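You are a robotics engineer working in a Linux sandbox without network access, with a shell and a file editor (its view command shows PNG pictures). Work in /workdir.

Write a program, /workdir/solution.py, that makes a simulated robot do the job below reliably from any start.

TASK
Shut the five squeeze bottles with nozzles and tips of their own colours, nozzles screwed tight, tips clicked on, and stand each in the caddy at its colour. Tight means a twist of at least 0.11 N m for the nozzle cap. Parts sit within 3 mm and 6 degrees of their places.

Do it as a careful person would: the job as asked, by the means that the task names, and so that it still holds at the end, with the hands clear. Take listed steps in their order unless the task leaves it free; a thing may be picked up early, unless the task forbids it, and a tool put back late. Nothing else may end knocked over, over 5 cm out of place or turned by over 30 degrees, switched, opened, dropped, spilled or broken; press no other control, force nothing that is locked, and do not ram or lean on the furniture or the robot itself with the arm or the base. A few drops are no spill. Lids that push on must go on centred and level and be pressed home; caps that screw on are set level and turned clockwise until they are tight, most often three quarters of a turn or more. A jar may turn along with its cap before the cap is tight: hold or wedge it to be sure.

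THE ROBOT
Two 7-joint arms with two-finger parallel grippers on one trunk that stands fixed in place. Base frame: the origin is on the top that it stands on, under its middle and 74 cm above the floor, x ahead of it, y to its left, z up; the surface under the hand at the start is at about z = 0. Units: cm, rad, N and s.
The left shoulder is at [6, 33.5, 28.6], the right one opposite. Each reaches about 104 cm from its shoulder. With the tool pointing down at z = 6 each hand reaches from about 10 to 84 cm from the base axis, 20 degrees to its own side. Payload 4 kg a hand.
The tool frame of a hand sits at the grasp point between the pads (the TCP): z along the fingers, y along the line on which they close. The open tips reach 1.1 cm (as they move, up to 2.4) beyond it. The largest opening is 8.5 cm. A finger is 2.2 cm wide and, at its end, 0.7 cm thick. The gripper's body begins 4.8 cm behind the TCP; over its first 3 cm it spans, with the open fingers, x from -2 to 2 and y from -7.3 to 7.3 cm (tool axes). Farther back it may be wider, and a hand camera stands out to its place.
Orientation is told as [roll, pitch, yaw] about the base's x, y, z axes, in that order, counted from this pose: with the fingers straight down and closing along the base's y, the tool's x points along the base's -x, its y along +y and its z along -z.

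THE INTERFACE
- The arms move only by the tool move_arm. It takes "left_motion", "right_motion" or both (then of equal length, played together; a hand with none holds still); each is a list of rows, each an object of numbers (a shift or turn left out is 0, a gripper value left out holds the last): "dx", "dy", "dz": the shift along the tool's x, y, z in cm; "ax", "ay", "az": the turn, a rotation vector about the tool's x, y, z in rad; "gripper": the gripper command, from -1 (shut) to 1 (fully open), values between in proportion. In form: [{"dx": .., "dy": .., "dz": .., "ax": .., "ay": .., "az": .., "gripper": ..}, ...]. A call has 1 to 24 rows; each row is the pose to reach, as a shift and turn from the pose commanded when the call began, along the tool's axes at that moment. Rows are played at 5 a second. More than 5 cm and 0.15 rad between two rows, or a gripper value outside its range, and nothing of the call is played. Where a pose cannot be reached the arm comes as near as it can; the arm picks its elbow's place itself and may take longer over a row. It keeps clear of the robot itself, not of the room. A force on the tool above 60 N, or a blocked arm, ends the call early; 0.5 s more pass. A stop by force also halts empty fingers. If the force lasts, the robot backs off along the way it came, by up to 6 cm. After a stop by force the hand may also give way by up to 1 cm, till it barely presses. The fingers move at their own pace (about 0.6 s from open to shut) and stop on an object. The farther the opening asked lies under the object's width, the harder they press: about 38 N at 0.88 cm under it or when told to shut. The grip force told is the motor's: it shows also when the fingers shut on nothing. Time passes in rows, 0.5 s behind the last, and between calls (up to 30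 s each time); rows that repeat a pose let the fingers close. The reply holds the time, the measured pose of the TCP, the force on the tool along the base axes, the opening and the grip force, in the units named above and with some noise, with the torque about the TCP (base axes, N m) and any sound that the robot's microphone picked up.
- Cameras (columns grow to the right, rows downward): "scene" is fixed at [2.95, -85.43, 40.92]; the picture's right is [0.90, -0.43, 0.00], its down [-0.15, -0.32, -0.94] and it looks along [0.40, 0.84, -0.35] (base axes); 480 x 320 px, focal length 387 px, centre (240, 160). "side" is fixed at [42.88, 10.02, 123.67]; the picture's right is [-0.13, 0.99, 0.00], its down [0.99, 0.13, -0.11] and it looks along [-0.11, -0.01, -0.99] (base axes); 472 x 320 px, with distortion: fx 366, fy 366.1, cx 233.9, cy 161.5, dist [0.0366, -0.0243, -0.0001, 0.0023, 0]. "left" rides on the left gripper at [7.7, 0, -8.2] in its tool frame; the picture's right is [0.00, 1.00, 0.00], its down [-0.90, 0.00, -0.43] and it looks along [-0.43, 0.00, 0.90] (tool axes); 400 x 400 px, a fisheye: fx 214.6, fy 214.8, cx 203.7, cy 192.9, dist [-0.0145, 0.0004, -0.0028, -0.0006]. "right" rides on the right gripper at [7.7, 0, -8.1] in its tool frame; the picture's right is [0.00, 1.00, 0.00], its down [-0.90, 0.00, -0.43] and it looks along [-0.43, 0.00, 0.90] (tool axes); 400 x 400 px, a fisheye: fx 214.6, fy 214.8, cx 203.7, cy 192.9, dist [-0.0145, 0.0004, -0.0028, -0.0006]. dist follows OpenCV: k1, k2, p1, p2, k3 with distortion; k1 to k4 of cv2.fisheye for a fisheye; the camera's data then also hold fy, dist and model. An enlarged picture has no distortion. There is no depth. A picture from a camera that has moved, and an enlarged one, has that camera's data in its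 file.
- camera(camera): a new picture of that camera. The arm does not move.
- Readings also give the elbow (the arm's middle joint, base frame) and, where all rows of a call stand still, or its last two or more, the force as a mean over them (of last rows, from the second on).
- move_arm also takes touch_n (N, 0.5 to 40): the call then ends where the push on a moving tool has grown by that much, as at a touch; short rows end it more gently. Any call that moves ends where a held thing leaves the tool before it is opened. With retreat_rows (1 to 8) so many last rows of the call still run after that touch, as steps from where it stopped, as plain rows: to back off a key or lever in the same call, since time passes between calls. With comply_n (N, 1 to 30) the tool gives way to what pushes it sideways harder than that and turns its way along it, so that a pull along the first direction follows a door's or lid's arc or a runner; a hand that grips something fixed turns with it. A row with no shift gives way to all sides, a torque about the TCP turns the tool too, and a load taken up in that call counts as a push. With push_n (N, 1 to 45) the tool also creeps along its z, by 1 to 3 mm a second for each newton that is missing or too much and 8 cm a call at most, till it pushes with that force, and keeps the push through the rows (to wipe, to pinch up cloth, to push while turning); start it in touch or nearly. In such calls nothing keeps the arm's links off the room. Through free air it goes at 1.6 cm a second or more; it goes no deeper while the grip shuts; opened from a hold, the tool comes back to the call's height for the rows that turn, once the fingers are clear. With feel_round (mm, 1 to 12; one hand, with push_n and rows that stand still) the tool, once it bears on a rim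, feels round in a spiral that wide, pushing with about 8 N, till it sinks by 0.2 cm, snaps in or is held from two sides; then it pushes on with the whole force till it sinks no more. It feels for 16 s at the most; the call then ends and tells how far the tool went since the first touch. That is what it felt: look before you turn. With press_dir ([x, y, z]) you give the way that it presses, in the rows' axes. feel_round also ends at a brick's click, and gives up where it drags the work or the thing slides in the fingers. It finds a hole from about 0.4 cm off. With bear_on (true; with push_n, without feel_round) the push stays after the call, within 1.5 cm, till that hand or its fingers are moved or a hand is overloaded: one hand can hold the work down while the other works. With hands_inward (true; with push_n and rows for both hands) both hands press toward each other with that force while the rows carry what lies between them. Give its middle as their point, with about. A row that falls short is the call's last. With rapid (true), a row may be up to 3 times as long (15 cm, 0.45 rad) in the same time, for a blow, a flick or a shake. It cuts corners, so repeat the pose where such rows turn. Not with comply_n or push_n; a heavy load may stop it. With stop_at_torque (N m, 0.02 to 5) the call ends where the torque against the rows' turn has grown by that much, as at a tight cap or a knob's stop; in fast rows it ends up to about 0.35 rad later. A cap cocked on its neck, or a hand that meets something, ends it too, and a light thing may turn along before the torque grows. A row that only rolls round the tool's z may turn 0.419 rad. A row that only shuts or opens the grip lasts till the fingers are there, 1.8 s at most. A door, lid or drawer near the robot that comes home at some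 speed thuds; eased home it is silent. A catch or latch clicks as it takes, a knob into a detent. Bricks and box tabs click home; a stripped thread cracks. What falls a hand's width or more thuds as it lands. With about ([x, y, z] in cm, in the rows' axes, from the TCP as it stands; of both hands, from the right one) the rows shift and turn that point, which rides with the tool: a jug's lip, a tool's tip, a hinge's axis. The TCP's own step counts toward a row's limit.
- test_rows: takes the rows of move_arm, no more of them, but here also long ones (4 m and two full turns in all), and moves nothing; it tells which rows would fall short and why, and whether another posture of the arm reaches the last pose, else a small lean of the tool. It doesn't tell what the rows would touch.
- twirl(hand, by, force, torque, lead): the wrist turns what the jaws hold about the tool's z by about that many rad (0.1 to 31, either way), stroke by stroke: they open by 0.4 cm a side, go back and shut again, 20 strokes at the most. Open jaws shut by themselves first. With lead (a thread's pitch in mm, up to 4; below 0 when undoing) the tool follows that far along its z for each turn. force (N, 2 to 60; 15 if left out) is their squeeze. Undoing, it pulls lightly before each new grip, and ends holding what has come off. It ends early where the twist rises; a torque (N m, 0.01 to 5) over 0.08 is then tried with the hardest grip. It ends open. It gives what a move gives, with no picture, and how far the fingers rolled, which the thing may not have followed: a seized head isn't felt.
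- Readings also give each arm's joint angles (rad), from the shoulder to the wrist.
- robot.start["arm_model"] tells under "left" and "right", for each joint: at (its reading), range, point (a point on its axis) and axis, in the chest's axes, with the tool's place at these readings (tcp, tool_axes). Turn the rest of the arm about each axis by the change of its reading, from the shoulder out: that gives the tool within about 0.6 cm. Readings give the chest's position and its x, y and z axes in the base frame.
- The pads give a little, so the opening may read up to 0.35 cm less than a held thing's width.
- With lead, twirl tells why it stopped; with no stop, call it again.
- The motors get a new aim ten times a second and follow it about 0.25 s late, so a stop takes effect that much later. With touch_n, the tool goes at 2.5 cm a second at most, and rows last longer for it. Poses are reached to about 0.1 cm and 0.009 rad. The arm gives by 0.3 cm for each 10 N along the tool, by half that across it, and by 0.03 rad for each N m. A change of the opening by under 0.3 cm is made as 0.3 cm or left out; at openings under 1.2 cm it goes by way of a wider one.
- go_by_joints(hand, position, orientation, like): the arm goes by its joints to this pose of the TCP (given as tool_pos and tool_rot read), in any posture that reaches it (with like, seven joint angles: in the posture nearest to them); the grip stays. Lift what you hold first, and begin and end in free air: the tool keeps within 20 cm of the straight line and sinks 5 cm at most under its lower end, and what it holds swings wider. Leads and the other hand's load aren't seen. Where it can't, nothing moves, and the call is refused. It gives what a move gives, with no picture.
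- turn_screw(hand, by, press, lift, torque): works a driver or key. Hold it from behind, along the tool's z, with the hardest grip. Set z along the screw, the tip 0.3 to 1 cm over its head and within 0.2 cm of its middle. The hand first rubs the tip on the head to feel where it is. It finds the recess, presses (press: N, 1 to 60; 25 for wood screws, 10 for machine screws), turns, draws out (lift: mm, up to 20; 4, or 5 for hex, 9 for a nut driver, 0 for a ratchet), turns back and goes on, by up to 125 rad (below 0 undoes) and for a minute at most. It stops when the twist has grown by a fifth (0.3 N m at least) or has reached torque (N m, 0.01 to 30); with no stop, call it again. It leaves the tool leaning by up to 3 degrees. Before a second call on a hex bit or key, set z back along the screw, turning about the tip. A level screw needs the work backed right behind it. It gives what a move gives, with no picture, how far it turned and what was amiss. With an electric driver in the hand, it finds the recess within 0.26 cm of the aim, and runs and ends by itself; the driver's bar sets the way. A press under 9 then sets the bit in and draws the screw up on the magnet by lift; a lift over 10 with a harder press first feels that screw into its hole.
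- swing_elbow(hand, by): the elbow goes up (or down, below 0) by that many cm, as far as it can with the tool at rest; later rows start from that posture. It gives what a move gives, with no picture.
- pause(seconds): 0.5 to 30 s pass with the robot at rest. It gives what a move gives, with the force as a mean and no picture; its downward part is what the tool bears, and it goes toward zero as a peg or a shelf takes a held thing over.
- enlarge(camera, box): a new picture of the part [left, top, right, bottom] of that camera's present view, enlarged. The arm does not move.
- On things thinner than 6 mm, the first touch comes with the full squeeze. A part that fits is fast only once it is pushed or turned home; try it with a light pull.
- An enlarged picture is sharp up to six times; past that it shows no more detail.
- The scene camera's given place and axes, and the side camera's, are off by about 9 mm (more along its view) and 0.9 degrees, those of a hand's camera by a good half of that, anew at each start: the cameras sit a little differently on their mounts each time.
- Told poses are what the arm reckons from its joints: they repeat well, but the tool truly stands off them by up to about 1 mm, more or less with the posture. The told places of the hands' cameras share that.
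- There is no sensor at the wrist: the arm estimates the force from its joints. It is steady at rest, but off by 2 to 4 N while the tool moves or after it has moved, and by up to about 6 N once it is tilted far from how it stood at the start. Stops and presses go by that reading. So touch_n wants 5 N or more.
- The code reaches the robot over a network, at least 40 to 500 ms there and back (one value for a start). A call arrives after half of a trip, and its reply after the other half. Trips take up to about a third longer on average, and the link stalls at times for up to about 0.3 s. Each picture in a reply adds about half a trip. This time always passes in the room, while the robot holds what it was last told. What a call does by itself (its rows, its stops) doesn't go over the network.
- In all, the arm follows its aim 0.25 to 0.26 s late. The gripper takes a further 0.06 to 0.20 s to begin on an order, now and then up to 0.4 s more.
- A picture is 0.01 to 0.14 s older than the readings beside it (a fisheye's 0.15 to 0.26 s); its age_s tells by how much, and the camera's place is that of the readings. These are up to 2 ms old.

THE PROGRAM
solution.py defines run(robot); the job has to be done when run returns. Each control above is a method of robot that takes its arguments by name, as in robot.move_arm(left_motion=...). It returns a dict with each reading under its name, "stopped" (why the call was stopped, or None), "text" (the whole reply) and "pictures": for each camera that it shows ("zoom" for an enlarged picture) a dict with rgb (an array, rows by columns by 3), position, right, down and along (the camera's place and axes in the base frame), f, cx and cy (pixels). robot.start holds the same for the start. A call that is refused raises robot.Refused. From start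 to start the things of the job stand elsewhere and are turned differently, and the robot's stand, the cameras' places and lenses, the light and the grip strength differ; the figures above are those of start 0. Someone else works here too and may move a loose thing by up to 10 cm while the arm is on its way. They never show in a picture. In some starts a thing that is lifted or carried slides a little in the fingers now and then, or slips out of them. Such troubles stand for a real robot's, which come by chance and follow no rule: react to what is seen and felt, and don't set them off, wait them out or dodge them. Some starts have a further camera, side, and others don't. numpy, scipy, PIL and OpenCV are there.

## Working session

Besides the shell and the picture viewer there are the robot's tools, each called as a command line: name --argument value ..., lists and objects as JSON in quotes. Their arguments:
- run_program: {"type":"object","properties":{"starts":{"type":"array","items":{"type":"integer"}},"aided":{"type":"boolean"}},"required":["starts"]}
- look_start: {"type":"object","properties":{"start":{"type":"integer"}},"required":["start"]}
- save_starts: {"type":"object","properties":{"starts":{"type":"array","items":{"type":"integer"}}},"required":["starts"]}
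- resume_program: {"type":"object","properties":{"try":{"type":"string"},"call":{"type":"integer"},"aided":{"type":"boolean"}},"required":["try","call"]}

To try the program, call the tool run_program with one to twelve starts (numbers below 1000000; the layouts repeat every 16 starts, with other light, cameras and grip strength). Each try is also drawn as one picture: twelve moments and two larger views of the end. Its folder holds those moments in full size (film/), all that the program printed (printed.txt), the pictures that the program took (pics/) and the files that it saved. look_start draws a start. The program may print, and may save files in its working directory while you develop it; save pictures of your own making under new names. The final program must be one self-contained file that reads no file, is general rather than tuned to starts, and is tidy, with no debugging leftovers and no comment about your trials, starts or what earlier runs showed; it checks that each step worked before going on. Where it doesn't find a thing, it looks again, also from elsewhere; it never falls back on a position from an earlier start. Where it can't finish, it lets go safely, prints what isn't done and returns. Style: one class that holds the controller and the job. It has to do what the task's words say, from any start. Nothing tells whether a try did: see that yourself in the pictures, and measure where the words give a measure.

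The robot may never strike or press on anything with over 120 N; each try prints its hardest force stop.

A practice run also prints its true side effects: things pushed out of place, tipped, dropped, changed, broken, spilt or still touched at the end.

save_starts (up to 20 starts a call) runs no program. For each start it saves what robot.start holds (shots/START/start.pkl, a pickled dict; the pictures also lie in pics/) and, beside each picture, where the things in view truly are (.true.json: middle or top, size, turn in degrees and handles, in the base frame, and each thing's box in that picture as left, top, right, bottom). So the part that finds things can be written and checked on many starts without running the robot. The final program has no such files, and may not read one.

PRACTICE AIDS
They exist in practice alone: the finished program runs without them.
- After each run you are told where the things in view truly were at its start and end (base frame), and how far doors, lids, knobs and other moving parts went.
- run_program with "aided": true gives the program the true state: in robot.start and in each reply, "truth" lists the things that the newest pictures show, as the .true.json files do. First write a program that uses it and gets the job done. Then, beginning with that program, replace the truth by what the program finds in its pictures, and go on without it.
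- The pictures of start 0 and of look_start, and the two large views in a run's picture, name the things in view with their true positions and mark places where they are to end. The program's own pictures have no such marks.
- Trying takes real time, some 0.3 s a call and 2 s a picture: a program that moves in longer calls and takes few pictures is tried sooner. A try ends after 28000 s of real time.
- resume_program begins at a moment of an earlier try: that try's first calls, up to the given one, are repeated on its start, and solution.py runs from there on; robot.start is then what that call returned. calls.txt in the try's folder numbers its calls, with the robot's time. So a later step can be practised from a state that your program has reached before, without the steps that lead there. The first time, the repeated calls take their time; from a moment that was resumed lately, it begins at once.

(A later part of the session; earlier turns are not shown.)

```bash
cd /workdir && cat src/20_arm.py
```

```text
class Setback(Exception):
    """A step did not work; the job takes stock and tries again."""


class NoWay(Setback):
    """An arm finds no way to a pose."""


class OutOfReach(Setback):
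    """A thing cannot be found or grasped as things stand."""


class BottleJob:
    """The controller of the two arms and the job that they do."""

    def __init__(self, robot):
        self.robot = robot
        self.reading = robot.start
        chest = np.array(robot.start['chest position'])
        arms = robot.start['arm_model']
        self.shoulder = {h: chest + [*arms[h]['point'][0][:2], arms[h]['point'][1][2]] for h in HANDS}
        self.joint_range = {h: np.array(arms[h]['range']) for h in HANDS}
        self.fisheye = {h: robot.start['pictures'][h] for h in HANDS}
        self.lens_error = {h: np.zeros(6) for h in HANDS}
        self.held = dict.fromkeys(HANDS)        # each hand's load, in its tool frame
        self.grip_width = {}
        self.at_work = False                    # whether the left hand holds its bottle ready for the right one
        self.things = {}                        # what lies on the table, by kind and colour
        self.lost = set()
        self.misses = []                        # places where a closer look found nothing
        self.caddy = self.furniture = self.heights = self.swollen = None
        self.failed_grasps = []
        self.surveys = 0
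        self.snapped = self.giving_up = self.caddy_in_doubt = False

    # ------------------------------------------------------------------ readings and plain moves

    def call(self, control, **arguments):
        try:
            reply = getattr(self.robot, control)(**arguments)
        except self.robot.Refused as refusal:
            raise Setback(f'{control} was refused: {refusal}') from None
        if 'left_tool_pos' in reply:
            self.reading = reply
        self.snapped |= any(sound in str(reply.get('heard')) for sound in ('snap', 'click'))
        for hand in HANDS:
            if self.held[hand] and self.opening(hand) < self.grip_width[hand] - .7:
                thing = self.let_go(hand)
                self.lost.add(key_of(thing))
                raise Setback(f'the {thing.colour} {thing.kind} slipped out of the {hand} hand')
        return reply

    def tool(self, hand):
        axes = Rotation.from_euler('xyz', self.reading[f'{hand}_tool_rot']).as_matrix() @ FINGERS_DOWN
        return pose_of(self.reading[f'{hand}_tool_pos'], axes)

    def joints(self, hand):
        return np.array(self.reading[f'{hand}_joint angles'])

    def opening(self, hand):
        return self.reading[f'{hand}_gripper_width']

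    def error_to(self, hand, pose):
        """The shift and the turn from the tool to a pose, in the tool's axes."""
        delta = np.linalg.inv(self.tool(hand)) @ pose
        return delta[:3, 3], Rotation.from_matrix(delta[:3, :3]).as_rotvec()

    def move(self, hand, pose, step=3., **options):
        """Moves in a straight line and tells why the move was stopped, if it was."""
        shift, twist = self.error_to(hand, pose)
        count = int(min(24, 1 + max(np.linalg.norm(shift) / step, np.linalg.norm(twist) / 0.12)))
        rows = [dict(zip(('dx', 'dy', 'dz', 'ax', 'ay', 'az'), (np.r_[shift, twist] * k / count).tolist()))
                for k in range(1, count + 1)]
        return self.call('move_arm', **{f'{hand}_motion': rows}, **options)['stopped']

    def go(self, hand, pose, tolerance=None):
        """Moves through free air; with a tolerance, corrects until the reading is that near."""
        for _ in range(4):
            stopped = self.move(hand, pose)
            if stopped:
                raise Setback(f'the {hand} hand was stopped: {stopped}')
            shift, twist = map(np.linalg.norm, self.error_to(hand, pose))
            if shift < (tolerance or 0.5) and twist < 0.03:
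                return
        if shift > 0.5 or twist > 0.05:
            raise Setback(f'the {hand} hand falls short')

    def feel(self, hand, pose, step=.3):
        """Moves gently until the pose or a touch, and tells how far from the pose it ends."""
        self.move(hand, pose, step, touch_n=8)
        return np.linalg.norm(self.error_to(hand, pose)[0])

    def grip(self, hand, width):
        command = float(np.clip(2 * width / FULL_OPENING - 1, -1, 1))
        self.call('move_arm', **{f'{hand}_motion': [{'gripper': command}] * 2})
        return self.opening(hand)

    def load(self, hand):
        """What the hand holds, in the base frame."""
        return moved(self.held[hand], self.tool(hand))

    def take_hold(self, hand, thing):
        self.held[hand] = moved(thing, np.linalg.inv(self.tool(hand)))
        self.grip_width[hand] = self.opening(hand)

    def let_go(self, hand):
        """Counts the hand's load among the things on the table again."""
        thing = self.things[key_of(self.held[hand])] = self.load(hand)
        self.held[hand] = None
        self.at_work &= hand != 'left'
        return thing

    # ------------------------------------------------------------------ kinematics and ways

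    def inverse(self, hand, poses):
        """Joint angles (poses, postures, 7) for all elbow swings and both shoulder branches."""
        axes = poses[:, None, :3, :3]
        line = poses[:, None, :3, 3] - WRIST_TO_TCP * axes[..., 2] - self.shoulder[hand]
        length = np.linalg.norm(line, axis=-1, keepdims=True)
        along = line / length
        cosine = np.clip((UPPER_ARM ** 2 + length ** 2 - FOREARM ** 2) / (2 * UPPER_ARM * length), -1, 1)
        lean = UP + [0, .3 * SIDE[hand], 0]
        high = unit(lean - (along @ lean)[..., None] * along)
        out = np.cos(SWINGS)[:, None] * high + np.sin(SWINGS)[:, None] * np.cross(along, high)
        sine = np.sqrt(1 - cosine ** 2)
        upper, across = cosine * along + sine * out, sine * along - cosine * out
        bend = np.arccos(np.clip(np.sum(unit(line - UPPER_ARM * upper) * upper, -1), -1, 1))
        frame = np.stack([across, np.cross(upper, across), upper], -1)
        wrist = np.swapaxes(frame @ turns(1, bend), -1, -2) @ axes @ np.diag([-1., -1., 1.])

        def zyz(m, sign):
            return [np.arctan2(sign * m[..., 1, 2], sign * m[..., 0, 2]),
                    sign * np.arccos(np.clip(m[..., 2, 2], -1, 1)),
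                    np.arctan2(sign * m[..., 2, 1], -sign * m[..., 2, 0])]

        return np.stack(zyz(frame, BRANCHES) + [bend] + zyz(wrist, 1), -1) * JOINT_SIGNS[hand]

    def forward(self, hand, joints):
        """The tool's pose, and points along the middle of the arm's links, for joint angles (..., 7)."""
        a = np.moveaxis(joints * JOINT_SIGNS[hand], -1, 0)
        upper = turns(2, a[0]) @ turns(1, a[1]) @ turns(2, a[2])
        fore = upper @ turns(1, a[3])
        axes = fore @ turns(2, a[4]) @ turns(1, a[5]) @ turns(2, a[6]) @ np.diag([-1., -1., 1.])
        elbow = self.shoulder[hand] + UPPER_ARM * upper[..., 2]
        wrist = elbow + FOREARM * fore[..., 2]
        pose = np.zeros(joints.shape[:-1] + (4, 4))
        pose[..., :3, :3], pose[..., :3, 3], pose[..., 3, 3] = axes, wrist + WRIST_TO_TCP * axes[..., 2], 1
        links = [start[..., None, :] + np.array(steps)[:, None] * frame[..., None, :, 2] for start, frame, steps in (
            (elbow, upper, range(-20, 0, 5)), (elbow, fore, range(0, 31, 5)), (wrist, axes, range(0, 17, 4)))]
        return pose, np.concatenate(links, -2)

    def headroom(self, points, margin):
        """How far sets of points (..., n, 3) stay above everything on the table, past a margin to all sides."""
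        if margin not in self.swollen:
            sizes = {tuple(1 + 2 * np.ceil(margin / CELL * heading(a)[:2] - .3).astype(int)) for a in (.26, .79, 1.31)}
            self.swollen[margin] = np.max([cv2.dilate(self.heights, np.ones(size, np.uint8)) for size in sizes], 0)
        return (points[..., 2] - self.swollen[margin][cells(points)]).min(-1) - margin

    def hand_room(self, poses, opening):
        """The headroom of the hand at these poses."""
        pads, body = hand_points(opening)
        return np.minimum(self.headroom(carried(poses, pads), PAD_MARGIN), self.headroom(carried(poses, body), .7))

    def postures(self, hand, poses):
        """Joint angles at the first pose from which straight moves reach the others; best first, with costs."""
        joints = self.inverse(hand, np.array(poses))
        low, high = self.joint_range[hand].T
        margin = np.minimum(joints - low, high - joints).min((0, 2))
        smooth = np.abs(np.diff(joints, axis=0)).max((0, 2), initial=0) < 1.5
        free = (self.headroom(self.forward(hand, joints)[1], LINK_MARGIN) > 0).all(0)
        straightest = joints[..., [3, 5]].min((0, 2))
        cost = (.8 * SWINGS ** 2 + .25 * np.abs(joints[0] - self.joints(hand)).max(-1)
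                + 4 * np.maximum(0, .35 - margin) + 3 * np.maximum(0, .6 - straightest))
        order = [k for k in np.argsort(cost) if margin[k] > .08 and smooth[k] and free[k] and straightest[k] > .25]
        return joints[0, order], cost[order]

    def outside(self, hand, joints):
        """Points on the hand and on what it holds, and along the links, at these joint angles."""
        pose, links = self.forward(hand, joints)
        points = list(hand_points(self.opening(hand))) + ([surface(self.held[hand], 1.)] if self.held[hand] else [])
        return carried(pose, np.concatenate(points)), links

    def arm_gap(self, hand, path, other=None):
        """The least distance between this arm, along a path of joint angles, and the other one."""
        radii = (0, LINK_RADIUS)
        others = zip(self.outside(OTHER[hand], self.joints(OTHER[hand]) if other is None else other), radii)
        return min(cKDTree(theirs).query(mine.reshape(-1, 3), distance_upper_bound=20)[0].min() - a - b
                   for (theirs, a), (mine, b) in itertools.product(others, zip(self.outside(hand, path), radii)))

    def ways(self, hand, goal):
        """Lists of joint angles that lead to the goal clear of the room; the simplest first.

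        The first and the last leg of each are straight up and straight down.
        """
        low, high = self.joint_range[hand].T

        def raised(joints):
            pose = self.forward(hand, joints)[0]
            found = [joints]
            for options in self.inverse(hand, np.array([shifted(pose, UP * rise) for rise in range(5, 31, 5)])):
                nearest = options[np.argmin(np.abs(options - found[-1]).sum(1))]
                if np.abs(nearest - found[-1]).max() > .8 or np.minimum(nearest - low, high - nearest).min() < .03:
                    break
                found.append(nearest)
            return found

        def clear(a, b):
            points, links = self.outside(hand, between([a, b]))
            tcp = self.forward(hand, between([a, b]))[0][:, :3, 3]
            chord = unit(tcp[-1] - tcp[0] + 1e-6)
            return (self.headroom(points, TRAVEL_MARGIN).min() > 0 and self.headroom(links, LINK_MARGIN + 1.5).min() > 0
                    and np.linalg.norm(np.cross(tcp - tcp[0], chord), axis=1).max() < 17
                    and tcp[:, 2].min() > tcp[[0, -1], 2].min() - 4)

        starts, ends = raised(self.joints(hand)), raised(goal)
        pairs = sorted(itertools.product(range(len(starts)), range(len(ends))), key=lambda pair: sum(pair) + .1 * max(pair))
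        for i, k in pairs:
            if clear(starts[i], ends[k]):
                yield [starts[i], ends[k]]
        for i, k in pairs[::3]:
            for x, y, share in itertools.product((30, 40), (40, 15), (.5, 0, 1)):
                mixed = (1 - share) * starts[i] + share * ends[k]
                for options in self.inverse(hand, np.array([pose_of([x, y * SIDE[hand], 36], tool_axes(np.pi))])):
                    via = np.r_[options[np.argmin(np.abs(options - mixed)[:, :5].sum(1) + 2 * SWINGS ** 2), :6], mixed[6]]
                    if clear(starts[i], via) and clear(via, ends[k]):
                        yield [starts[i], via, ends[k]]

    def go_by_joints(self, hand, joints):
        pose = self.forward(hand, joints)[0]
        with warnings.catch_warnings():
            warnings.simplefilter('ignore')
            angles = Rotation.from_matrix(pose[:3, :3] @ FINGERS_DOWN).as_euler('xyz')
        return self.call('go_by_joints', hand=hand, position=pose[:3, 3].tolist(),
                         orientation=angles.tolist(), like=joints.tolist())['stopped']

    def travel(self, hand, poses, together=False):
        """Takes the arm to the first pose, in a posture that also reaches the others.

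        The other arm makes way where it has to, unless both are to work together.
        """
        shift, twist = self.error_to(hand, poses[0])
        for goal in self.postures(hand, poses)[0][:4]:
            if np.hypot(*shift[:2]) < 2.5 and np.linalg.norm(twist) < .3 and np.abs(goal - self.joints(hand)).max() < .8:
                return self.go(hand, poses[0])
            for way in itertools.islice(self.ways(hand, goal), 12):
                path = between([self.joints(hand), *way, goal])
                if together:
                    if self.arm_gap(hand, path) < min(2.5, self.arm_gap(hand, path[[0, -1]]) - .3):
                        continue
                else:
                    work = self.inverse(hand, np.array(poses))
                    work = work[:, np.argmin(np.abs(work[0] - goal).sum(1))]
                    if self.arm_gap(hand, np.r_[path, work]) < 5:
                        self.make_way(OTHER[hand], np.r_[path, work])
                if self.follow(hand, way):
                    return self.go(hand, poses[0])
        raise NoWay(f'the {hand} arm finds no way')

    def follow(self, hand, way):
        """Goes along a way; tells whether the robot took all of its legs."""
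        if np.abs(way[0] - self.joints(hand)).max() > .01:
            self.go(hand, self.forward(hand, way[0])[0])
        for joints in way[1:]:
            try:
                stopped = self.go_by_joints(hand, joints)
            except Setback:
                return False
            if stopped:
                raise Setback(f'the {hand} arm was stopped: {stopped}')
        return True

    def make_way(self, hand, path=None):
        """Parks the arm on its own side, clear of a path that the other arm is to take."""
        axes = self.tool(hand)[:3, :3]
        level = abs(axes[2, 2]) < .3
        places = [pose_of([x, y * SIDE[hand], 30 if level else 36],
                          tool_axes(-2. * SIDE[hand], -np.pi / 2) if level else tool_axes(-2.2 * SIDE[hand]))
                  for x, y in ((34, 36), (30, 52), (24, 66))]

        def gap(place):
            joints = self.postures(hand, [place])[0]
            if not len(joints):
                return -np.inf
            return 20 if path is None else self.arm_gap(OTHER[hand], path, joints[0])

        self.travel(hand, [max(places, key=lambda place: min(gap(place), 8))], together=True)

    # ------------------------------------------------------------------ pictures

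    def enlarge(self, hand, box):
        shot = self.call('enlarge', camera=hand, box=[int(round(v)) for v in box])['pictures']['zoom']
        return Record(hand=hand, rgb=shot['rgb'], f=shot['f'], centre=np.array([shot['cx'], shot['cy']]),
                      told=pose_of(shot['position'], np.column_stack([shot['right'], shot['down'], shot['along']])))

    def wide_view(self, hand):
        """Four enlarged quarters of the middle of the camera's view, joined into one picture."""
        self.call('pause', seconds=.5)
        cx, cy = self.fisheye[hand]['cx'], self.fisheye[hand]['cy']
        size, f = 840, 500.
        joined = np.zeros((size, size, 3), np.uint8)
        for sx, sy in itertools.product((-1, 1), (-1, 1)):
            tile = self.enlarge(hand, [*np.minimum([cx - sx, cy - sy], [cx + sx * 134, cy + sy * 134]),
                                       *np.maximum([cx - sx, cy - sy], [cx + sx * 134, cy + sy * 134])])
            scale = f / tile.f
            warp = np.c_[scale * np.eye(2), size / 2 - scale * tile.centre]
            part = np.s_[(sy > 0) * size // 2:(1 + (sy > 0)) * size // 2, (sx > 0) * size // 2:(1 + (sx > 0)) * size // 2]
            joined[part] = cv2.warpAffine(tile.rgb, warp, (size, size))[part]
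        return Record(hand=hand, rgb=joined, f=f, centre=np.full(2, size / 2), told=tile.told)

    def close_view(self, hand, point, radius):
        """An enlarged picture of the ball of that radius round the point."""
        self.call('pause', seconds=.5)
        x, y, z = self.tool(hand)[:3, :3].T @ (point - self.tool(hand)[:3, 3]) - LENS
        seen = np.array([y, -x * np.cos(LENS_SLANT) - z * np.sin(LENS_SLANT), z * np.cos(LENS_SLANT) - x * np.sin(LENS_SLANT)])
        camera = self.fisheye[hand]
        off = np.hypot(*seen[:2]) + 1e-9
        middle = [camera['cx'], camera['cy']] + camera['f'] * np.arctan2(off, seen[2]) * seen[:2] / off
        half = np.clip(camera['f'] * radius / np.linalg.norm(seen), 30, 120)
        middle = np.clip(middle, half, np.array(camera['rgb'].shape[1::-1]) - half)
        return self.enlarge(hand, [*(middle - half), *(middle + half)])
```

```bash
cd /workdir && cat src/30_see.py
```

```text
    def camera(self, view):
        error = self.lens_error[view.hand]
        return view.told @ pose_of(error[:3], turn(error[3:]))

    def rays(self, view, pixels):
        camera = self.camera(view)
        rays = unit(np.c_[(pixels - view.centre + .5) / view.f, np.ones(len(pixels))]) @ camera[:3, :3].T
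        return np.broadcast_to(camera[:3, 3], rays.shape), rays

    def project(self, view, points):
        camera = self.camera(view)
        seen = (points - camera[:3, 3]) @ camera[:3, :3]
        return view.centre - .5 + view.f * seen[..., :2] / np.maximum(seen[..., 2:], 1e-3)

    def match_features(self, views):
        """Pairs of views with the pixels at which both show the same spots of the table top."""
        sift = cv2.SIFT_create(1500, contrastThreshold=.015, enable_precise_upscale=True)
        found = [sift.detectAndCompute(cv2.cvtColor(view.rgb, cv2.COLOR_RGB2GRAY), None) for view in views]
        pairs = []
        for (a, (spots_a, marks_a)), (b, (spots_b, marks_b)) in itertools.combinations(zip(views, found), 2):
            if min(len(spots_a), len(spots_b)) < 10:
                continue
            best = [m for m, n in cv2.BFMatcher().knnMatch(marks_a, marks_b, k=2) if m.distance < .75 * n.distance]
            at_a = np.array([spots_a[m.queryIdx].pt for m in best]).reshape(-1, 2)
            at_b = np.array([spots_b[m.trainIdx].pt for m in best]).reshape(-1, 2)
            points, miss = meet(*self.rays(a, at_a), *self.rays(b, at_b))
            good = (np.abs(miss) < 2.5) & (np.abs(points - [33, 0, 12]) < [45, 90, 16]).all(1)
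            if good.sum() >= 5:
                pairs.append((a, at_a[good], b, at_b[good]))
        return pairs

    def calibrate(self, views):
        """Finds how both cameras sit on their mounts, and gives the spots in space that this rests on."""
        pairs = self.match_features(views)

        def spots():
            return [np.concatenate(part) for part in zip(*[
                meet(*self.rays(a, at_a), *self.rays(b, at_b)) for a, at_a, b, at_b in pairs])]

        weights = np.concatenate([np.full(len(pair[1]), min(1., np.sqrt(40 / len(pair[1])))) for pair in pairs])

        def residuals(errors, scale):
            self.lens_error = dict(zip(HANDS, errors.reshape(2, 6)))
            miss = spots()[1] / scale
            return np.r_[weights * np.sign(miss) * np.sqrt(np.log1p(miss ** 2)), errors / np.tile(np.repeat([.5, .009], 3), 2)]

        errors = np.concatenate([self.lens_error[hand] for hand in HANDS])
        for scale in (.8, .25, .08):
            errors = least_squares(residuals, errors, args=(scale,), x_scale=np.tile(np.repeat([1, .02], 3), 2)).x
        self.lens_error = dict(zip(HANDS, errors.reshape(2, 6)))
        points, miss = spots()
        return points[np.abs(miss) < .15]

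    # ------------------------------------------------------------------ outlines

    def blobs(self, view, colour):
        """The patches of one paint colour: their line of sight, solid angle and border pixels."""
        cache = vars(view).setdefault('blobs', {})
        if colour not in cache:
            cache[colour] = []
            for contour in cv2.findContours(paint_mask(view, colour), cv2.RETR_EXTERNAL, cv2.CHAIN_APPROX_NONE)[0]:
                moments = cv2.moments(contour)
                if moments['m00'] >= 20:
                    pixel = np.array([moments['m10'], moments['m01']]) / moments['m00']
                    border = contour[:, 0].astype(float)
                    inside = ((border > 1) & (border < len(view.rgb) - 2)).all(1)
                    slant = 1 + np.sum((pixel - view.centre) ** 2) / view.f ** 2
                    cache[colour].append(Record(view=view, pixel=pixel, border=border[inside],
                                                angle=(moments['m00'] + len(border) / 2) / view.f ** 2 / slant ** 1.5))
        return cache[colour]

    def outline(self, views, colour, point, reach, count=110):
        """The rays along the borders of that colour which pass within reach of the point."""
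        found = []
        for view in views:
            pixels = np.concatenate([np.zeros((0, 2))] + [blob.border for blob in self.blobs(view, colour)])
            origins, rays = self.rays(view, pixels)
            near = np.flatnonzero(np.linalg.norm(np.cross(point - origins, rays), axis=1) < reach)
            if len(near) >= 12:
                near = near[np.linspace(0, len(near) - 1, min(count, len(near))).astype(int)]
                pixel = np.linalg.norm(point - origins[0]) / view.f
                found.append(np.c_[origins[near], rays[near], np.full((len(near), 2), [pixel, view.hand == 'left'])])
        if not found:
            raise Setback(f'nothing {colour} is in view')
        found = np.concatenate(found)
        return Record(origins=found[:, :3], rays=found[:, 3:6], pixel=found[:, 6], from_left=found[:, 7:])

    @staticmethod
    def misfit(things, outline, shift=0.):
        """How far each ray lies off the things' common outline, in units of what is to be expected."""
        origins = outline.origins + outline.from_left * shift
        distance = np.min([ray_distance(origins, outline.rays, t.base, t.axis, painted_pieces(t)) for t in things], 0)
        return (distance + outline.pixel / 2) / (.03 + .8 * outline.pixel)

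    def fit(self, things, outline, leeway=(3., 1.), camera_leeway=0., scales=(8., 2.5, 1.)):
        """Shifts and tilts the things into the outline; gives them and the share of it that they explain.

        leeway tells how far (cm, rad) they are expected to lie off; camera_leeway, how far the cameras disagree.
        """
        frames = [frame_about(thing.axis)[:, :2] for thing in things]
        spread = np.r_[np.tile(np.repeat(leeway, (3, 2)), len(things)), [camera_leeway] * 3 * bool(camera_leeway)]

        def placed(x):
            out = []
            for thing, frame, change in zip(things, frames, x[:5 * len(things)].reshape(-1, 5)):
                axis = unit(thing.axis + frame @ change[3:])
                base = middle(thing) + change[:3] - axis * np.linalg.norm(middle(thing) - thing.base)
                out.append(thing_of(thing.kind, thing.colour, base, axis, thing.mounted))
            return out, x[-3:] if camera_leeway else 0.

        def residuals(x, scale):
            trial, shift = placed(x)
            error = self.misfit(trial, outline, shift)
            return np.r_[np.sign(error) * np.sqrt(np.log1p((error / scale) ** 2)), x / spread / scale]

        x = np.zeros(len(spread))
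        for scale in scales:
            x = least_squares(residuals, x, args=(scale,), diff_step=1e-4, x_scale=np.minimum(spread, .3),
                              ftol=1e-3, max_nfev=25).x
        fitted, shift = placed(x)
        return fitted, float(np.mean(np.exp(-self.misfit(fitted, outline, shift) ** 2 / 2)))

    def locate(self, like, point, views, count=110):
        """Fits a thing near the point without knowing how it lies."""
        bottle = like.kind == 'bottle'
        outline = self.outline(views, like.colour, point, {'bottle': 11., 'nozzle': 3.6, 'tip': 1.9}[like.kind], count)
        reach = np.linalg.norm(middle(like) - like.base)
        axes = [heading(a) for a in np.arange(12) * np.pi / 6] + ([UP] if bottle else [UP, -UP])
        starts = [thing_of(like.kind, like.colour, point - reach * axis + along * axis, axis, like.mounted)
                  for axis in axes for along in ((-2, 0, 2) if bottle else (0,))]
        starts.sort(key=lambda start: np.log1p((self.misfit([start], outline) / 4) ** 2).mean())
        rough = [self.fit([start], outline, scales=(4.,)) for start in starts[:6 if bottle else 3]]
        best = max(rough, key=lambda result: result[1])[0][0]
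        ways = [way for way in (best, reversed_thing(best)) if not bottle or way.axis[2] > -.6]
        (thing,), share = max((self.fit([way], outline, scales=(3., 1.)) for way in ways), key=lambda result: result[1])
        return self.right_way_round(thing, views), share

    def right_way_round(self, thing, views):
        """Tells a tip's ends apart by the seam near the closed one and the hole in the open one."""
        if thing.kind != 'tip':
            return thing
        heights, angles = np.arange(.33, 1.58, .025), np.linspace(-.9, .9, 9)
        ring = CIRCLE @ frame_about(thing.axis).T
        evidence = []
        for view in views:
            eye = unit(self.camera(view)[:3, 3] - middle(thing))
            facing = eye @ thing.axis
            front = unit(eye - facing * thing.axis)
            arc = RADIUS['tip'] * (np.outer(np.cos(angles), front) + np.outer(np.sin(angles), np.cross(thing.axis, front)))
            shade = np.log(self.brightness(view, thing.base + heights[:, None, None] * thing.axis + arc)).mean(1)
            groove = np.minimum(shade[:-10], shade[10:]) - shade[5:-5]
            seam, mirrored = (groove[np.abs(heights[5:-5] - h) < .17].max() for h in (TIP_SEAM, LENGTH['tip'] - TIP_SEAM))
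            end = thing.base + (facing > 0) * LENGTH['tip'] * thing.axis
            hole = np.log(self.brightness(view, end + .45 * ring) / self.brightness(view, end + .1 * ring)).mean()
            evidence.append(seam - mirrored - np.sign(facing) * max(0, abs(facing) - .5) * (min(hole, .6) - .15))
        return thing if np.nansum(evidence) >= 0 else reversed_thing(thing)

    def spots(self, views, colour):
        """Places where patches of one colour from several views meet: (point, area, views), largest first."""
        blobs = [blob for view in views for blob in self.blobs(view, colour)]
        if len(blobs) < 2:
            return []
        origins, rays = (np.concatenate(part) for part in zip(*[self.rays(b.view, b.pixel[None]) for b in blobs]))
        angles = np.array([blob.angle for blob in blobs])
        number = np.array([[view is blob.view for view in views].index(True) for blob in blobs])
        a, b = np.triu_indices(len(blobs), 1)
        points, miss = meet(origins[a], rays[a], origins[b], rays[b])
        keep = ((np.linalg.norm(origins[a] - origins[b], axis=1) > 6) & (np.abs(miss) < 2.5)
                & (np.abs(points - [33, 0, 5]) < [42, 85, 6]).all(1))
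        points, a, b = points[keep], a[keep], b[keep]
        offsets = points[:, None] - origins
        areas = angles * np.sum(offsets ** 2, -1)
        area = np.sqrt(areas[np.arange(len(a)), a] * areas[np.arange(len(a)), b])[:, None]
        off = np.linalg.norm(np.cross(offsets, rays), axis=-1) / (.2 + .035 * area)
        weights = np.exp(-off ** 2 - np.log(areas / area) ** 2) * (area > .7) * (area < 70)
        found = []
        while len(points) and weights.sum(1).max() > 1.:
            best = np.argmax(weights.sum(1))
            members = weights[best] > .1
            if len(set(number[members])) > 1:
                across = weights[best, :, None, None] * (np.eye(3) - rays[:, :, None] * rays[:, None])
                point = np.linalg.solve(across.sum(0) + 1e-6 * np.eye(3), np.einsum('nij,nj->i', across, origins))
                found.append((point, np.median(areas[best, members]), [views[n] for n in set(number[members])]))
            weights[:, members] = 0
        return sorted(found, key=lambda spot: -spot[1])

    # ------------------------------------------------------------------ the table top

    def from_above(self, view, image, height, corner=MAP_CORNER, cell=CELL, shape=MAP_SHAPE):
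        """An image of the view, laid out on a level plane like the height map."""
        camera = self.camera(view)
        plane = np.column_stack([[0, cell, 0], [cell, 0, 0], [*corner, height] - camera[:3, 3]])
        lens = np.array([[view.f, 0, view.centre[0] - .5], [0, view.f, view.centre[1] - .5], [0, 0, 1]])
        warp = lens @ camera[:3, :3].T @ plane
        ahead = np.add.outer(warp[2, 1] * np.arange(shape[0]), warp[2, 0] * np.arange(shape[1])) + warp[2, 2] > 1
        return cv2.warpPerspective(image, warp, shape[::-1], flags=cv2.INTER_LINEAR | cv2.WARP_INVERSE_MAP) * ahead

    def brightness(self, view, points):
        """The picture's brightness at these points; not a number where it does not show them."""
        grey = cv2.cvtColor(view.rgb, cv2.COLOR_RGB2GRAY).astype(np.float32) + 4
        return map_coordinates(grey, np.moveaxis(self.project(view, points), -1, 0)[::-1], order=1, cval=np.nan)

    def find_leaflet(self, points):
        """The heights of the leaflet, a leaning sheet among the spots, and of the sill and window behind it."""
        width, depth, height = LEAFLET_SIZE
        points = points[points[:, 2] > 1.5]
        trios = points[np.random.default_rng(0).integers(len(points), size=(3000, 3))]
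        normals = np.cross(trios[:, 1] - trios[:, 0], trios[:, 2] - trios[:, 0])
        normals *= np.sign(normals[:, 2:]) / (np.linalg.norm(normals, axis=1, keepdims=True) + 1e-9)
        near = np.abs(points @ normals.T - np.sum(normals * trios[:, 0], 1)) < .3
        on_sheet = points[near[:, np.argmax(near.sum(0) * (np.abs(normals[:, 2] - .5) < .2))]]
        if len(on_sheet) < 25:
            raise Setback('the leaflet was not found')
        centre = np.median(on_sheet, 0)
        on_sheet = on_sheet[cKDTree(on_sheet).query(on_sheet, 4)[0][:, -1] < 4]
        normal = np.linalg.svd(on_sheet - on_sheet.mean(0), full_matrices=False)[2][2]
        normal *= np.sign(normal[2])
        back = -unit(normal[:2])
        side = np.array([-back[1], back[0]])
        slope = np.hypot(*normal[:2]) / normal[2]
        front = on_sheet.mean(0)[:2] @ back - on_sheet[:, 2].mean() / slope
        low, high = np.sort(on_sheet[:, :2] @ side)[[1, -2]]
        margin = max(1., width - 1.2 - (high - low))
        behind, along = map_points() @ back - front, map_points() @ side
        sheet = (behind > -.3) & (behind < depth) & (along > low - margin) & (along < high + margin)
        heights = np.where(sheet, np.clip(behind * slope + .8, 0, height), 0)
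        sill = map_points()[..., 0] - (centre[0] - centre[2] / slope + depth + 1.5)
        return np.maximum(heights, np.where(sill > 11, 150, np.where(sill > 0, 18, 0)))

    def find_caddy(self, views):
        """The caddy's pose from its row of labels, and the place in that row of each colour."""
        labels = [(colour, point) for colour in COLOURS for point, area, _ in self.spots(views, colour)
                  if abs(point[2] - CADDY_SIZE[2]) < .45 and 3 < area < 8]
        points = np.array([point[:2] for _, point in labels])
        rows = []
            along = unit(b - a)
            for first in range(-2, 2):
                slots = np.rint((points - a) @ along / HOLE_PITCH) + first
                members = (np.linalg.norm(a + np.outer(slots - first, along * HOLE_PITCH) - points, axis=1) < .45) & (np.abs(slots) <= 2)
                if len(set(slots[members])) >= 3:
                    step, origin = np.polyfit(slots[members], points[members], 1)
                    axes = turn(UP * azimuth_of(step))
                    pose = pose_of([*origin, 0] + axes[:, 1] * (LABEL_TO_HOLE - HOLE_TO_MIDDLE), axes)
                    rims = sum(self.rim_contrast(views, self.hole(pose, slot)) for slot in range(-2, 3))
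                    rows.append((rims + .1 * members.sum(), pose, {labels[k][0]: slots[k] for k in np.flatnonzero(members)}))
        if not rows:
            raise Setback('the caddy was not found')
        _, pose, slots = max(rows, key=lambda row: row[0])
        missing = [colour for colour in COLOURS if colour not in slots]

        def seen(colour, slot):
            label = self.hole(pose, slot) - LABEL_TO_HOLE * pose[:3, 1] + np.outer(np.linspace(-1.5, 1.5, 7), pose[:3, 0])
            return sum(self.coverage(view, colour, label) for view in views)

        orders = itertools.permutations([slot for slot in range(-2, 3) if slot not in slots.values()], len(missing))
        slots.update(zip(missing, max(orders, key=lambda order: sum(map(seen, missing, order)))))
        return Record(pose=pose, slots=slots)

    @staticmethod
    def hole(pose, slot):
        return carried(pose, np.array([[slot * HOLE_PITCH, HOLE_TO_MIDDLE, CADDY_SIZE[2]]]))[0]

    def rim_contrast(self, views, centres, width=.3, ring=CIRCLE):
        """How well a hole's rim, light outside and dark inside, shows round each centre."""
        steps = [np.log(self.brightness(view, centres[..., None, :] + (HOLE_RADIUS + width) * ring)
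                        / self.brightness(view, centres[..., None, :] + (HOLE_RADIUS - width) * ring)) for view in views]
        return np.nan_to_num(np.clip(steps, -.1, .5)).mean((0, -1))

    def coverage(self, view, colour, points):
        """The share of the points at which the view shows that colour."""
        pixels = np.rint(self.project(view, points)).astype(int)
        inside = ((pixels >= 0) & (pixels < len(view.rgb))).all(1)
        return paint_mask(view, colour)[pixels[inside, 1], pixels[inside, 0]].sum() / len(points)

    def find_boards(self, views):
        """The heights of the wooden boards and of the pegs that stand on them."""
        box = carried(self.caddy.pose, np.array(list(itertools.product((-.51, .51), (-.53, .53), (0, 1)))) * CADDY_SIZE)
        wood, known, dark = np.zeros((3,) + MAP_SHAPE, np.float32)
        for view in views:
            plain = np.ones(view.rgb.shape[:2], np.uint8)
            cv2.fillConvexPoly(plain, cv2.convexHull(np.clip(self.project(view, box), -1e4, 1e4).astype(np.int32)), 0)
            plain &= 1 - cv2.dilate(np.max([paint_mask(view, colour) for colour in COLOURS], 0), np.ones((3, 3), np.uint8))
            value = view.hsv[..., 2]
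            around = cv2.medianBlur((255 * value).astype(np.uint8), 15) / 255
            plain &= around > .3
            wood += self.from_above(view, np.float32(colour_mask(view, WOOD) & plain), BOARD_HEIGHT)
            known += self.from_above(view, np.float32(plain), BOARD_HEIGHT)
            dark += self.from_above(view, np.float32(plain * np.clip(1 - value / (around + .01), 0, .4)), BOARD_HEIGHT + .25)
        mask = cv2.morphologyEx(np.uint8(wood > .5 * known + .1), cv2.MORPH_OPEN, np.ones((9, 9), np.uint8))
        boards = np.zeros(MAP_SHAPE, np.uint8)
        for contour in cv2.findContours(mask, cv2.RETR_EXTERNAL, cv2.CHAIN_APPROX_SIMPLE)[0]:
            rectangle = cv2.minAreaRect(contour)
            if 12 < min(rectangle[1]) * CELL and max(rectangle[1]) * CELL < 36:
                cv2.fillConvexPoly(boards, np.rint(cv2.boxPoints(rectangle)).astype(np.int32), 1)
        dark = dark / (known + .5) * cv2.erode(boards, np.ones((7, 7), np.uint8))
        ring = np.zeros((11, 11), np.uint8)
        cv2.circle(ring, (5, 5), 4, 1)
        pegs = np.uint8((dark == cv2.dilate(dark, np.ones((5, 5), np.uint8))) & (dark > .08) & (cv2.dilate(dark, ring) < .5 * dark))
        return boards * BOARD_HEIGHT + cv2.dilate(pegs, np.ones((3, 3), np.uint8)) * PEG_HEIGHT
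```

```bash
cd /workdir && cat src/35_stock.py src/40_hand.py
```

```text
    # ------------------------------------------------------------------ taking stock

    def redraw(self, without=None):
        """Draws the height map anew from all that is known."""
        self.heights, self.swollen = self.furniture.astype(np.float32), {}
        if self.caddy:
            self.heights[self.on_caddy(map_points())] = CADDY_SIZE[2]
        for key, thing in self.things.items():
            if key != without and key not in self.lost:
                points = surface(thing, .18)
                np.maximum.at(self.heights, cells(points), points[:, 2])

    def on_caddy(self, points):
        inside = (points[..., :2] - self.caddy.pose[:2, 3]) @ self.caddy.pose[:2, :2]
        return (np.abs(inside) < CADDY_SIZE[:2] / 2).all(-1)

    def pillars(self):
        """The heights of the robot's own stand."""
        def within(centre, radius):
            return np.linalg.norm(map_points() - centre[:2], axis=-1) < radius
        return np.maximum(60 * within(np.zeros(2), 7), 34 * np.any([within(self.shoulder[hand], 5) for hand in HANDS], 0))

    def look_from(self, hand, pose):
        """A list of the wide view from that pose, empty if the arm cannot get there."""
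        if self.hand_room(pose, FULL_OPENING) < 2 or not len(self.postures(hand, [pose])[0]):
            return []
        try:
            self.travel(hand, [pose])
        except NoWay:
            return []
        return [self.wide_view(hand)]

    def survey(self):
        """Wide views of the whole table by the free hands, from somewhat different places each time."""
        shift = np.sin(np.array([2., 4., 5.]) * self.surveys) * [4, 6, 25]
        self.surveys += 1
        views = []
        for hand in ('right', 'left'):
            if not self.held[hand]:
                self.grip(hand, FULL_OPENING)
                for *place, slant in SURVEY:
                    x, y, azimuth = (place + shift) * [1, SIDE[hand], SIDE[hand]]
                    views += self.look_from(hand, viewpoint(np.array([x, y, 0]), np.radians(azimuth), np.radians(slant), 42 + slant / 4.5))
        return views

    def look_around(self, point, slant=20, distance=42):
        """Wide views of a place from three sides, by the free hand that is nearer."""
        free = [hand for hand in HANDS if not self.held[hand]]
        if not free:
            return []
        hand = min(free, key=lambda h: np.linalg.norm(point - self.shoulder[h]))
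        self.grip(hand, FULL_OPENING)
        views, sides = [], []
        while len(views) < 3:
            options = []
            for azimuth in np.arange(12) * np.pi / 6:
                pose = viewpoint(point, azimuth, np.radians(slant), distance)
                costs = self.postures(hand, [pose])[1]
                if len(costs) and all(heading(azimuth) @ heading(side) < .6 for side in sides):
                    options.append((costs[0], azimuth, pose))
            if not options:
                break
            _, azimuth, pose = min(options, key=lambda option: option[0])
            sides.append(azimuth)
            views += self.look_from(hand, pose)
        return views

    def first_look(self):
        """Calibrates the cameras and finds the furniture and the things of the job."""
        self.furniture = np.maximum(self.pillars(), np.interp(map_points()[..., 0], [50, 60, 75, 76], [14, 28, 28, 150]))
        self.redraw()
        views = []
        for attempts_left in (2, 1, 0):
            views += self.survey()
            try:
                leaflet = self.find_leaflet(self.calibrate(views))
                self.caddy = self.find_caddy(views)
                break
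            except Setback:
                if not attempts_left:
                    raise
        self.things = {(kind, colour): thing_of(kind, colour, WORK_FOOT, UP) for kind in SHAPES for colour in COLOURS}
        self.lost = set(self.things)
        self.furniture = np.max([self.pillars(), leaflet, self.find_boards(views)], 0)
        self.update(views)

    def support(self, thing):
        """The height of the surface that the thing rests on."""
        levels = [0, BOARD_HEIGHT]
        if self.on_caddy(middle(thing)):
            levels = [CADDY_FLOOR, CADDY_SIZE[2]] + ([] if stands(thing) else levels)
        return min(levels, key=lambda level: abs(level - lowest(thing)))

    def settled(self, thing, views, support):
        """The thing brought to rest on its support, along the line on which the views see it."""
        axis = thing.axis
        if abs(axis[2]) > .97:
            axis = UP * np.sign(axis[2])
        elif abs(axis[2]) < .1:
            axis = heading(azimuth_of(axis))
        level = thing_of(thing.kind, thing.colour, thing.base, axis, thing.mounted)
        level.base += middle(thing) - middle(level)
        sight = np.sum([unit(self.camera(view)[:3, 3] - middle(thing)) for view in views], 0)
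        level.base += sight / sight[2] * (support - lowest(level))
        return level

    def shown(self, thing, views):
        """The largest share of the thing at which one of the views shows its colour."""
        points = surface(thing, RADIUS[thing.kind] / 2)
        return max((self.coverage(view, thing.colour, points) for view in views), default=0)

    def find(self, like, views):
        """The likeliest place of a thing in these views, and how well it fits there."""
        larger = [self.things[key] for key in [(kind, like.colour) for kind in SHAPES if RADIUS[kind] > RADIUS[like.kind]]
                  if key in self.things and key not in self.lost]
        larger += [self.load(hand) for hand in HANDS if self.held[hand]]
        low, high = PICTURE_AREA[like.kind]
        best = None, 0.
        for point, area, seen_in in self.spots(views, like.colour):
            if not low < area < high or (like.kind != 'bottle' and point[2] > 6.5):
                continue
            try:
                thing, share = self.locate(like, point, views, 50)
            except Setback:
                continue
            gap = abs(lowest(thing) - self.support(thing))
            if gap > .55 or any(np.linalg.norm(surface(other, .5) - middle(thing), axis=1).min() < .5 for other in larger):
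                continue
            score = (share + .25 * (like.kind == 'bottle') - .3 * gap - max(0, .6 - self.shown(thing, views))
                     - .15 * sum(key == key_of(like) and np.linalg.norm(at - middle(thing)) < 1.5 for key, at in self.misses))
            if score > best[1]:
                best = self.settled(thing, seen_in, self.support(thing)), score
        return best

    def update(self, views):
        """Looks in the views for all that is lost, or is not seen where it should be."""
        for kind, colour in itertools.product(SHAPES, COLOURS):
            key = kind, colour
            if key in self.things and (key in self.lost or self.shown(self.things[key], views) < .35):
                thing, score = self.find(self.things[key], views)
                if score > (.35 if key in self.lost else .6):
                    self.things[key] = thing
                    if key in self.lost and thing.mounted and thing.mounted[-1] in (LOOSE_NOZZLE, LOOSE_TIP):
                        if self.shown(taken_apart(thing)[-1], views) < .75:
                            self.part_fell_off(thing, thing.base)
                    self.lost.discard(key)
        self.redraw()

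    def part_fell_off(self, bottle, where):
        kind, _ = bottle.mounted.pop()
        self.things[kind, bottle.colour] = thing_of(kind, bottle.colour, where, UP)
        self.lost.add((kind, bottle.colour))

    def search(self, key):
        """Finds a thing again: round the place where it last was, then all over the table."""
        self.lost.add(key)
        self.update(self.look_around(middle(self.things[key]) * [1, 1, 0]))
        if key in self.lost:
            self.update(self.survey())
        if key in self.lost:
            raise OutOfReach(f'the {key[1]} {key[0]} was not found')

    def examine(self, thing, views):
        """The thing as close views show it, or None if it is not about where it should be."""
        reach = {'bottle': 12., 'nozzle': 4., 'tip': 2.2}[thing.kind]
        try:
            outline = self.outline(views, thing.colour, middle(thing), reach, 160)
        except Setback:
            return None
        ways = [thing] + [reversed_thing(thing)] * (thing.kind != 'tip' and not stands(thing))
        (seen,), share = max((self.fit([way], outline, leeway=(.7, .25)) for way in ways), key=lambda result: result[1])
        if share < (.2 if thing.kind == 'bottle' else .4) or self.shown(seen, views) < .4:
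            return None
        seen = self.settled(self.right_way_round(seen, views), views, self.support(thing))
        near = np.linalg.norm(middle(seen) - middle(thing)) < (1.8 if thing.kind == 'bottle' else 1.)
        return seen if near else None

    def stations(self, radius):
        """Free and flat places on the table, the handiest first."""
        steps = cv2.morphologyEx(self.heights, cv2.MORPH_GRADIENT, np.ones((3, 3), np.uint8)) > 0
        flat, low = (CELL * cv2.distanceTransform(np.uint8(~mask), cv2.DIST_L2, 5)
                     for mask in (steps | (self.heights > 1), self.heights > 6))
        places = np.array([(x, y, 0.) for x in np.arange(15, 47) for y in np.arange(-30, 47)])
        at = cells(places)
        places[:, 2] = self.heights[at]
        cost = (np.linalg.norm(places - [27, -4, 0], axis=1) / 25 + .3 * np.maximum(0, radius + 2.5 - flat[at])
                + .2 * np.maximum(0, 11 - low[at]) + 100 * (flat[at] < radius))
        chosen = []
        while len(chosen) < 8 and cost.min() < 100:
            chosen.append((places[cost.argmin()], cost.min()))
            cost[np.linalg.norm(places - chosen[-1][0], axis=1) < 7] = 100
        return chosen

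    # ------------------------------------------------------------------ picking up and putting down

    @staticmethod
    def pinch(point, axes, bite, width):
        """The tool pose that has the point between its pads, a bite over their lowest corner."""
        up, reach = axes[2] * [1, 0, 1], finger_reach(width)
        line = np.array([-1.1 * np.sign(up[0]), 0, reach]) + bite * up + np.outer(np.linspace(-4, 4, 161), [up[2], 0, -up[0]])
        on_pad = (np.abs(line[:, 0]) <= 1.1) & (line[:, 2] <= reach)
        return pose_of(point - axes @ line[on_pad].mean(0), axes)

    def from_top(self, thing, azimuth, tilt=0.):
        """The pose and width of a grasp on a standing thing; a bottle with a tight nozzle is taken by that."""
        if thing.kind != 'bottle':
            radius, height, bite = RADIUS[thing.kind], .9, .7
            if thing.axis[2] < 0:
                height = .85 if thing.kind == 'nozzle' else 1.
                bite = 1. if thing.kind == 'nozzle' else .7
        elif TIGHT_NOZZLE in thing.mounted:
            radius, height, bite = RADIUS['nozzle'], 10.7, .7
        else:
            radius, height, bite = RADIUS['bottle'], 8., .5 if thing.mounted else 1.4
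        axes = turn_between(UP, thing.axis * np.sign(thing.axis[2])) @ tool_axes(azimuth, tilt)
        return self.pinch(thing.base + height * thing.axis, axes, bite, 2 * radius), 2 * radius

    def grasps(self, thing):
        """Ways to take the thing, as (pose, width, cost)."""
        if stands(thing):
            for azimuth, tilt in itertools.product(np.arange(24) * np.pi / 12, (0, -22, 22, -45, 45)):
                yield *self.from_top(thing, azimuth, np.radians(tilt)), abs(tilt) / 25
            return
        radius, support = RADIUS[thing.kind], self.support(thing)
        holds = {'bottle': (7.4, 5, 2.5), 'nozzle': (.9, 1.3, .5), 'tip': (1.15, 1.55, .7, 1.95)}[thing.kind]
        for (rank, hold), side, tilt, shallow in itertools.product(enumerate(holds), (0, 1), range(-45, 46, 15), (0, 1)):
            point = thing.base + hold * thing.axis
            bite = .3 if shallow else min(point[2] - support - .2, 1.8)
            axes = tool_axes(azimuth_of(thing.axis) + side * np.pi, np.radians(tilt))
            if bite > .25:
                yield self.pinch(point, axes, bite, 2 * radius), 2 * radius, abs(tilt) / 45 + .35 * rank + 1.5 * shallow + .3 * side
        if thing.kind == 'tip':
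            for side, tilt, aside in itertools.product((-1, 1), range(-45, 46, 15), (0, -.5, .5, -.9, .9)):
                azimuth = azimuth_of(thing.axis) + side * np.pi / 2
                yield (self.pinch(middle(thing) + aside * heading(azimuth), tool_axes(azimuth, np.radians(tilt)), .45, LENGTH['tip']),
                       LENGTH['tip'], 1.5 + abs(tilt) / 45 + abs(aside))

    def choose_grasp(self, hands, thing, suits):
        """The best grasp that is clear, within reach and suits what is to follow; None if there is none."""
        self.redraw(without=key_of(thing))
        options = []
        for pose, width, cost in self.grasps(thing):
            path = np.array([backed(pose, by) for by in (0, 1, 2.5, 5, 8, 12)])
            gaps = list(itertools.takewhile(lambda gap: self.hand_room(path, width + 2 * gap).min() > 0, (0, .3, .5, .75, 1.1)))
            if len(gaps) < 2:
                continue
            cost += 1.5 * (1.1 - gaps[-1]) + 2 * sum(np.abs(pose - tried).max() < .35 for tried in self.failed_grasps)
            poses = [backed(pose, 12), backed(pose, 5), pose, shifted(pose, 10 * UP)]
            for hand in hands:
                for reach in self.postures(hand, poses)[1][:1]:
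                    options.append(Record(hand=hand, pose=pose, poses=poses, width=width, cost=cost + reach,
                                          opening=width + 2 * np.clip(gaps[-1] - .2, .3, .8)))
        options.sort(key=lambda option: option.cost)
        verdicts = {}
        for option in options:
            held = moved(thing, np.linalg.inv(option.pose))
            manner = option.hand, *np.round(np.r_[held.axis, held.base], 1)
            if manner not in verdicts:
                verdicts[manner] = suits(option.hand, held)
            if verdicts[manner]:
                self.redraw()
                return option
        self.redraw()
        return None

    def approach(self, hands, key, suits):
        """Brings a hand over the thing and looks at it until the grasp is sure; None if no grasp suits."""
        for _ in range(7):
            if key in self.lost:
                self.search(key)
            thing = self.things[key]
            grasp = self.choose_grasp(hands, thing, suits)
            if not grasp:
                return None
            hand, radius = grasp.hand, {'bottle': 10, 'nozzle': 4.5, 'tip': 3.5}[thing.kind]
            centre = middle(thing) + thing.axis * 2 * bool(thing.mounted)
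            self.travel(hand, grasp.poses)
            self.grip(hand, grasp.opening)
            views = [self.close_view(hand, centre, radius)]
            seen = self.examine(thing, views)
            if seen:
                self.go(hand, grasp.poses[1])
                views.append(self.close_view(hand, centre, radius))
                seen = self.examine(thing, views)
            if not seen:
                self.misses.append((key, middle(thing)))
                self.lost.add(key)
                continue
            self.things[key] = seen
            grasp = self.choose_grasp([hand], seen, suits)
            if grasp:
                shift, twist = self.error_to(hand, grasp.poses[1])
                if np.linalg.norm(shift) < 2.5 and np.linalg.norm(twist) < .3:
                    return grasp
            self.go(hand, backed(self.tool(hand), 7))
        raise Setback(f'no sure grasp on the {key[1]} {key[0]} was found')

    def pick(self, hands, key, suits):
        """Picks the thing up and tells with which hand; None if no grasp suits."""
        grasp = self.approach(hands, key, suits)
        if not grasp:
            return None
        hand, thing = grasp.hand, self.things[key]
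        if abs(self.opening(hand) - grasp.opening) > .3:
            self.grip(hand, grasp.opening)
        self.go(hand, backed(grasp.pose, 4), .1)
        if self.feel(hand, grasp.pose) > .25 or not self.close_on(hand, grasp.width):
            self.failed_grasps.append(grasp.pose)
            raise Setback(f'the {hand} hand did not get the {key[1]} {key[0]}')
        self.take_hold(hand, self.things.pop(key))
        self.centre_load(hand)
        self.redraw()
        self.go(hand, shifted(self.tool(hand), 4 * UP))
        self.check_load(hand)
        return hand

    def close_on(self, hand, width):
        """Shuts the fingers and tells whether they stop at that width."""
        return -.4 < self.grip(hand, 0) - width < .2

    def centre_load(self, hand):
        """The pads bring what they hold into their middle plane."""
        held = self.held[hand]
        centre = middle(held) * [1, 0, 1]
        held.axis = unit(held.axis * ([1, 0, 1] if abs(held.axis[1]) < .7 else [0, 1, 0]))
        held.base += centre - middle(held)

    def check_load(self, hand):
        """Looks at how a bottle or a nozzle sits between the fingers now."""
        thing = self.load(hand)
        if thing.kind == 'tip':
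            return
        radius = {'bottle': 10, 'nozzle': 4}[thing.kind]
        outline = self.outline([self.close_view(hand, middle(thing), radius)], thing.colour, middle(thing), radius + 1, 200)
        (seen,), share = self.fit([thing], outline, leeway=(.15, .1))
        if share > .25:
            self.take_hold(hand, seen)
            self.centre_load(hand)

    @staticmethod
    def placing(held, point, up, spin):
        """The tool pose that has the held thing's base at the point and its axis along up."""
        axes = frame_about(up) @ turn(spin * UP) @ frame_about(held.axis).T
        return pose_of(point - axes @ held.base, axes)

    def plan_putting(self, hand, held, upright, stations):
        """The best way to put a held thing down, standing or lying; None if there is none."""
        width = self.grip_width[hand] if self.held[hand] else 2 * RADIUS[held.kind]
        if upright:
            rest = held
        else:
            up = unit(held.axis * held.axis[2] - UP + [1e-6, 0, 0])
            rest = Record(axis=up, base=middle(held) - RADIUS[held.kind] * up)
        best = None
        for (place, place_cost), spin in itertools.product(stations, np.arange(16) * np.pi / 8):
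            if best and place_cost > best.cost:
                break
            pose = self.placing(rest, place, UP, spin)
            drop = max(0, place[2] + .2 - carried(pose, hand_points(width)[0])[:, 2].min())
            pose = shifted(pose, drop * UP)
            poses = [shifted(pose, 4 * UP), pose, backed(pose, 9)]
            if drop < 1.5 and self.hand_room(np.array(poses + [backed(pose, 4)]), width + 1.8).min() > 0:
                for reach in self.postures(hand, poses)[1][:1]:
                    if not best or place_cost + reach < best.cost:
                        best = Record(poses=poses, cost=place_cost + reach, place=place, drop=drop)
        return best

    def stations_for(self, thing, upright):
        return self.stations({'bottle': 3 if upright else 8, 'nozzle': 3.5, 'tip': 2.5}[thing.kind])

    def put_down(self, hand, upright=None):
        """Puts the hand's load on a free place; a bottle standing, where the grasp allows it."""
        for upright in (upright,) if upright is not None else (self.held[hand].kind == 'bottle', False, True):
            stations = self.stations_for(self.held[hand], upright)
            plan = self.plan_putting(hand, self.held[hand], upright, stations)
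            if plan:
                break
        else:
            raise Setback('there is no place to put it down')
        self.travel(hand, plan.poses)
        self.check_load(hand)
        plan = self.plan_putting(hand, self.held[hand], upright, [(plan.place, 0)]) or plan
        self.travel(hand, plan.poses)
        self.feel(hand, shifted(plan.poses[1], .8 * UP), .5)
        if self.feel(hand, shifted(plan.poses[1], -(.15 if plan.drop else 1.2) * UP), .12) > 2.5:
            self.go(hand, plan.poses[0])
            self.update(self.look_around(plan.place))
            raise Setback('the place was not free')
        self.release(hand, 9)

    def release(self, hand, retreat):
        thing = self.let_go(hand)
        thing.base[2] += self.support(thing) - lowest(thing)
        self.redraw()
        self.grip(hand, self.opening(hand) + 1.5)
        self.go(hand, backed(self.tool(hand), retreat))

    def rearrange(self, key):
        """Moves a thing to a free place: a bottle onto its foot if that can be done at once, all else lying."""
        thing = self.things[key]
        for upright in (True, False) if thing.kind == 'bottle' else (False,):
            stations = self.stations_for(thing, upright)
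            hand = self.pick([hand for hand in HANDS if not self.held[hand]], key,
                             lambda hand, held: self.plan_putting(hand, held, upright, stations))
            if hand:
                return self.put_down(hand, upright)
        raise OutOfReach(f'the {key[1]} {key[0]} cannot be grasped')
```

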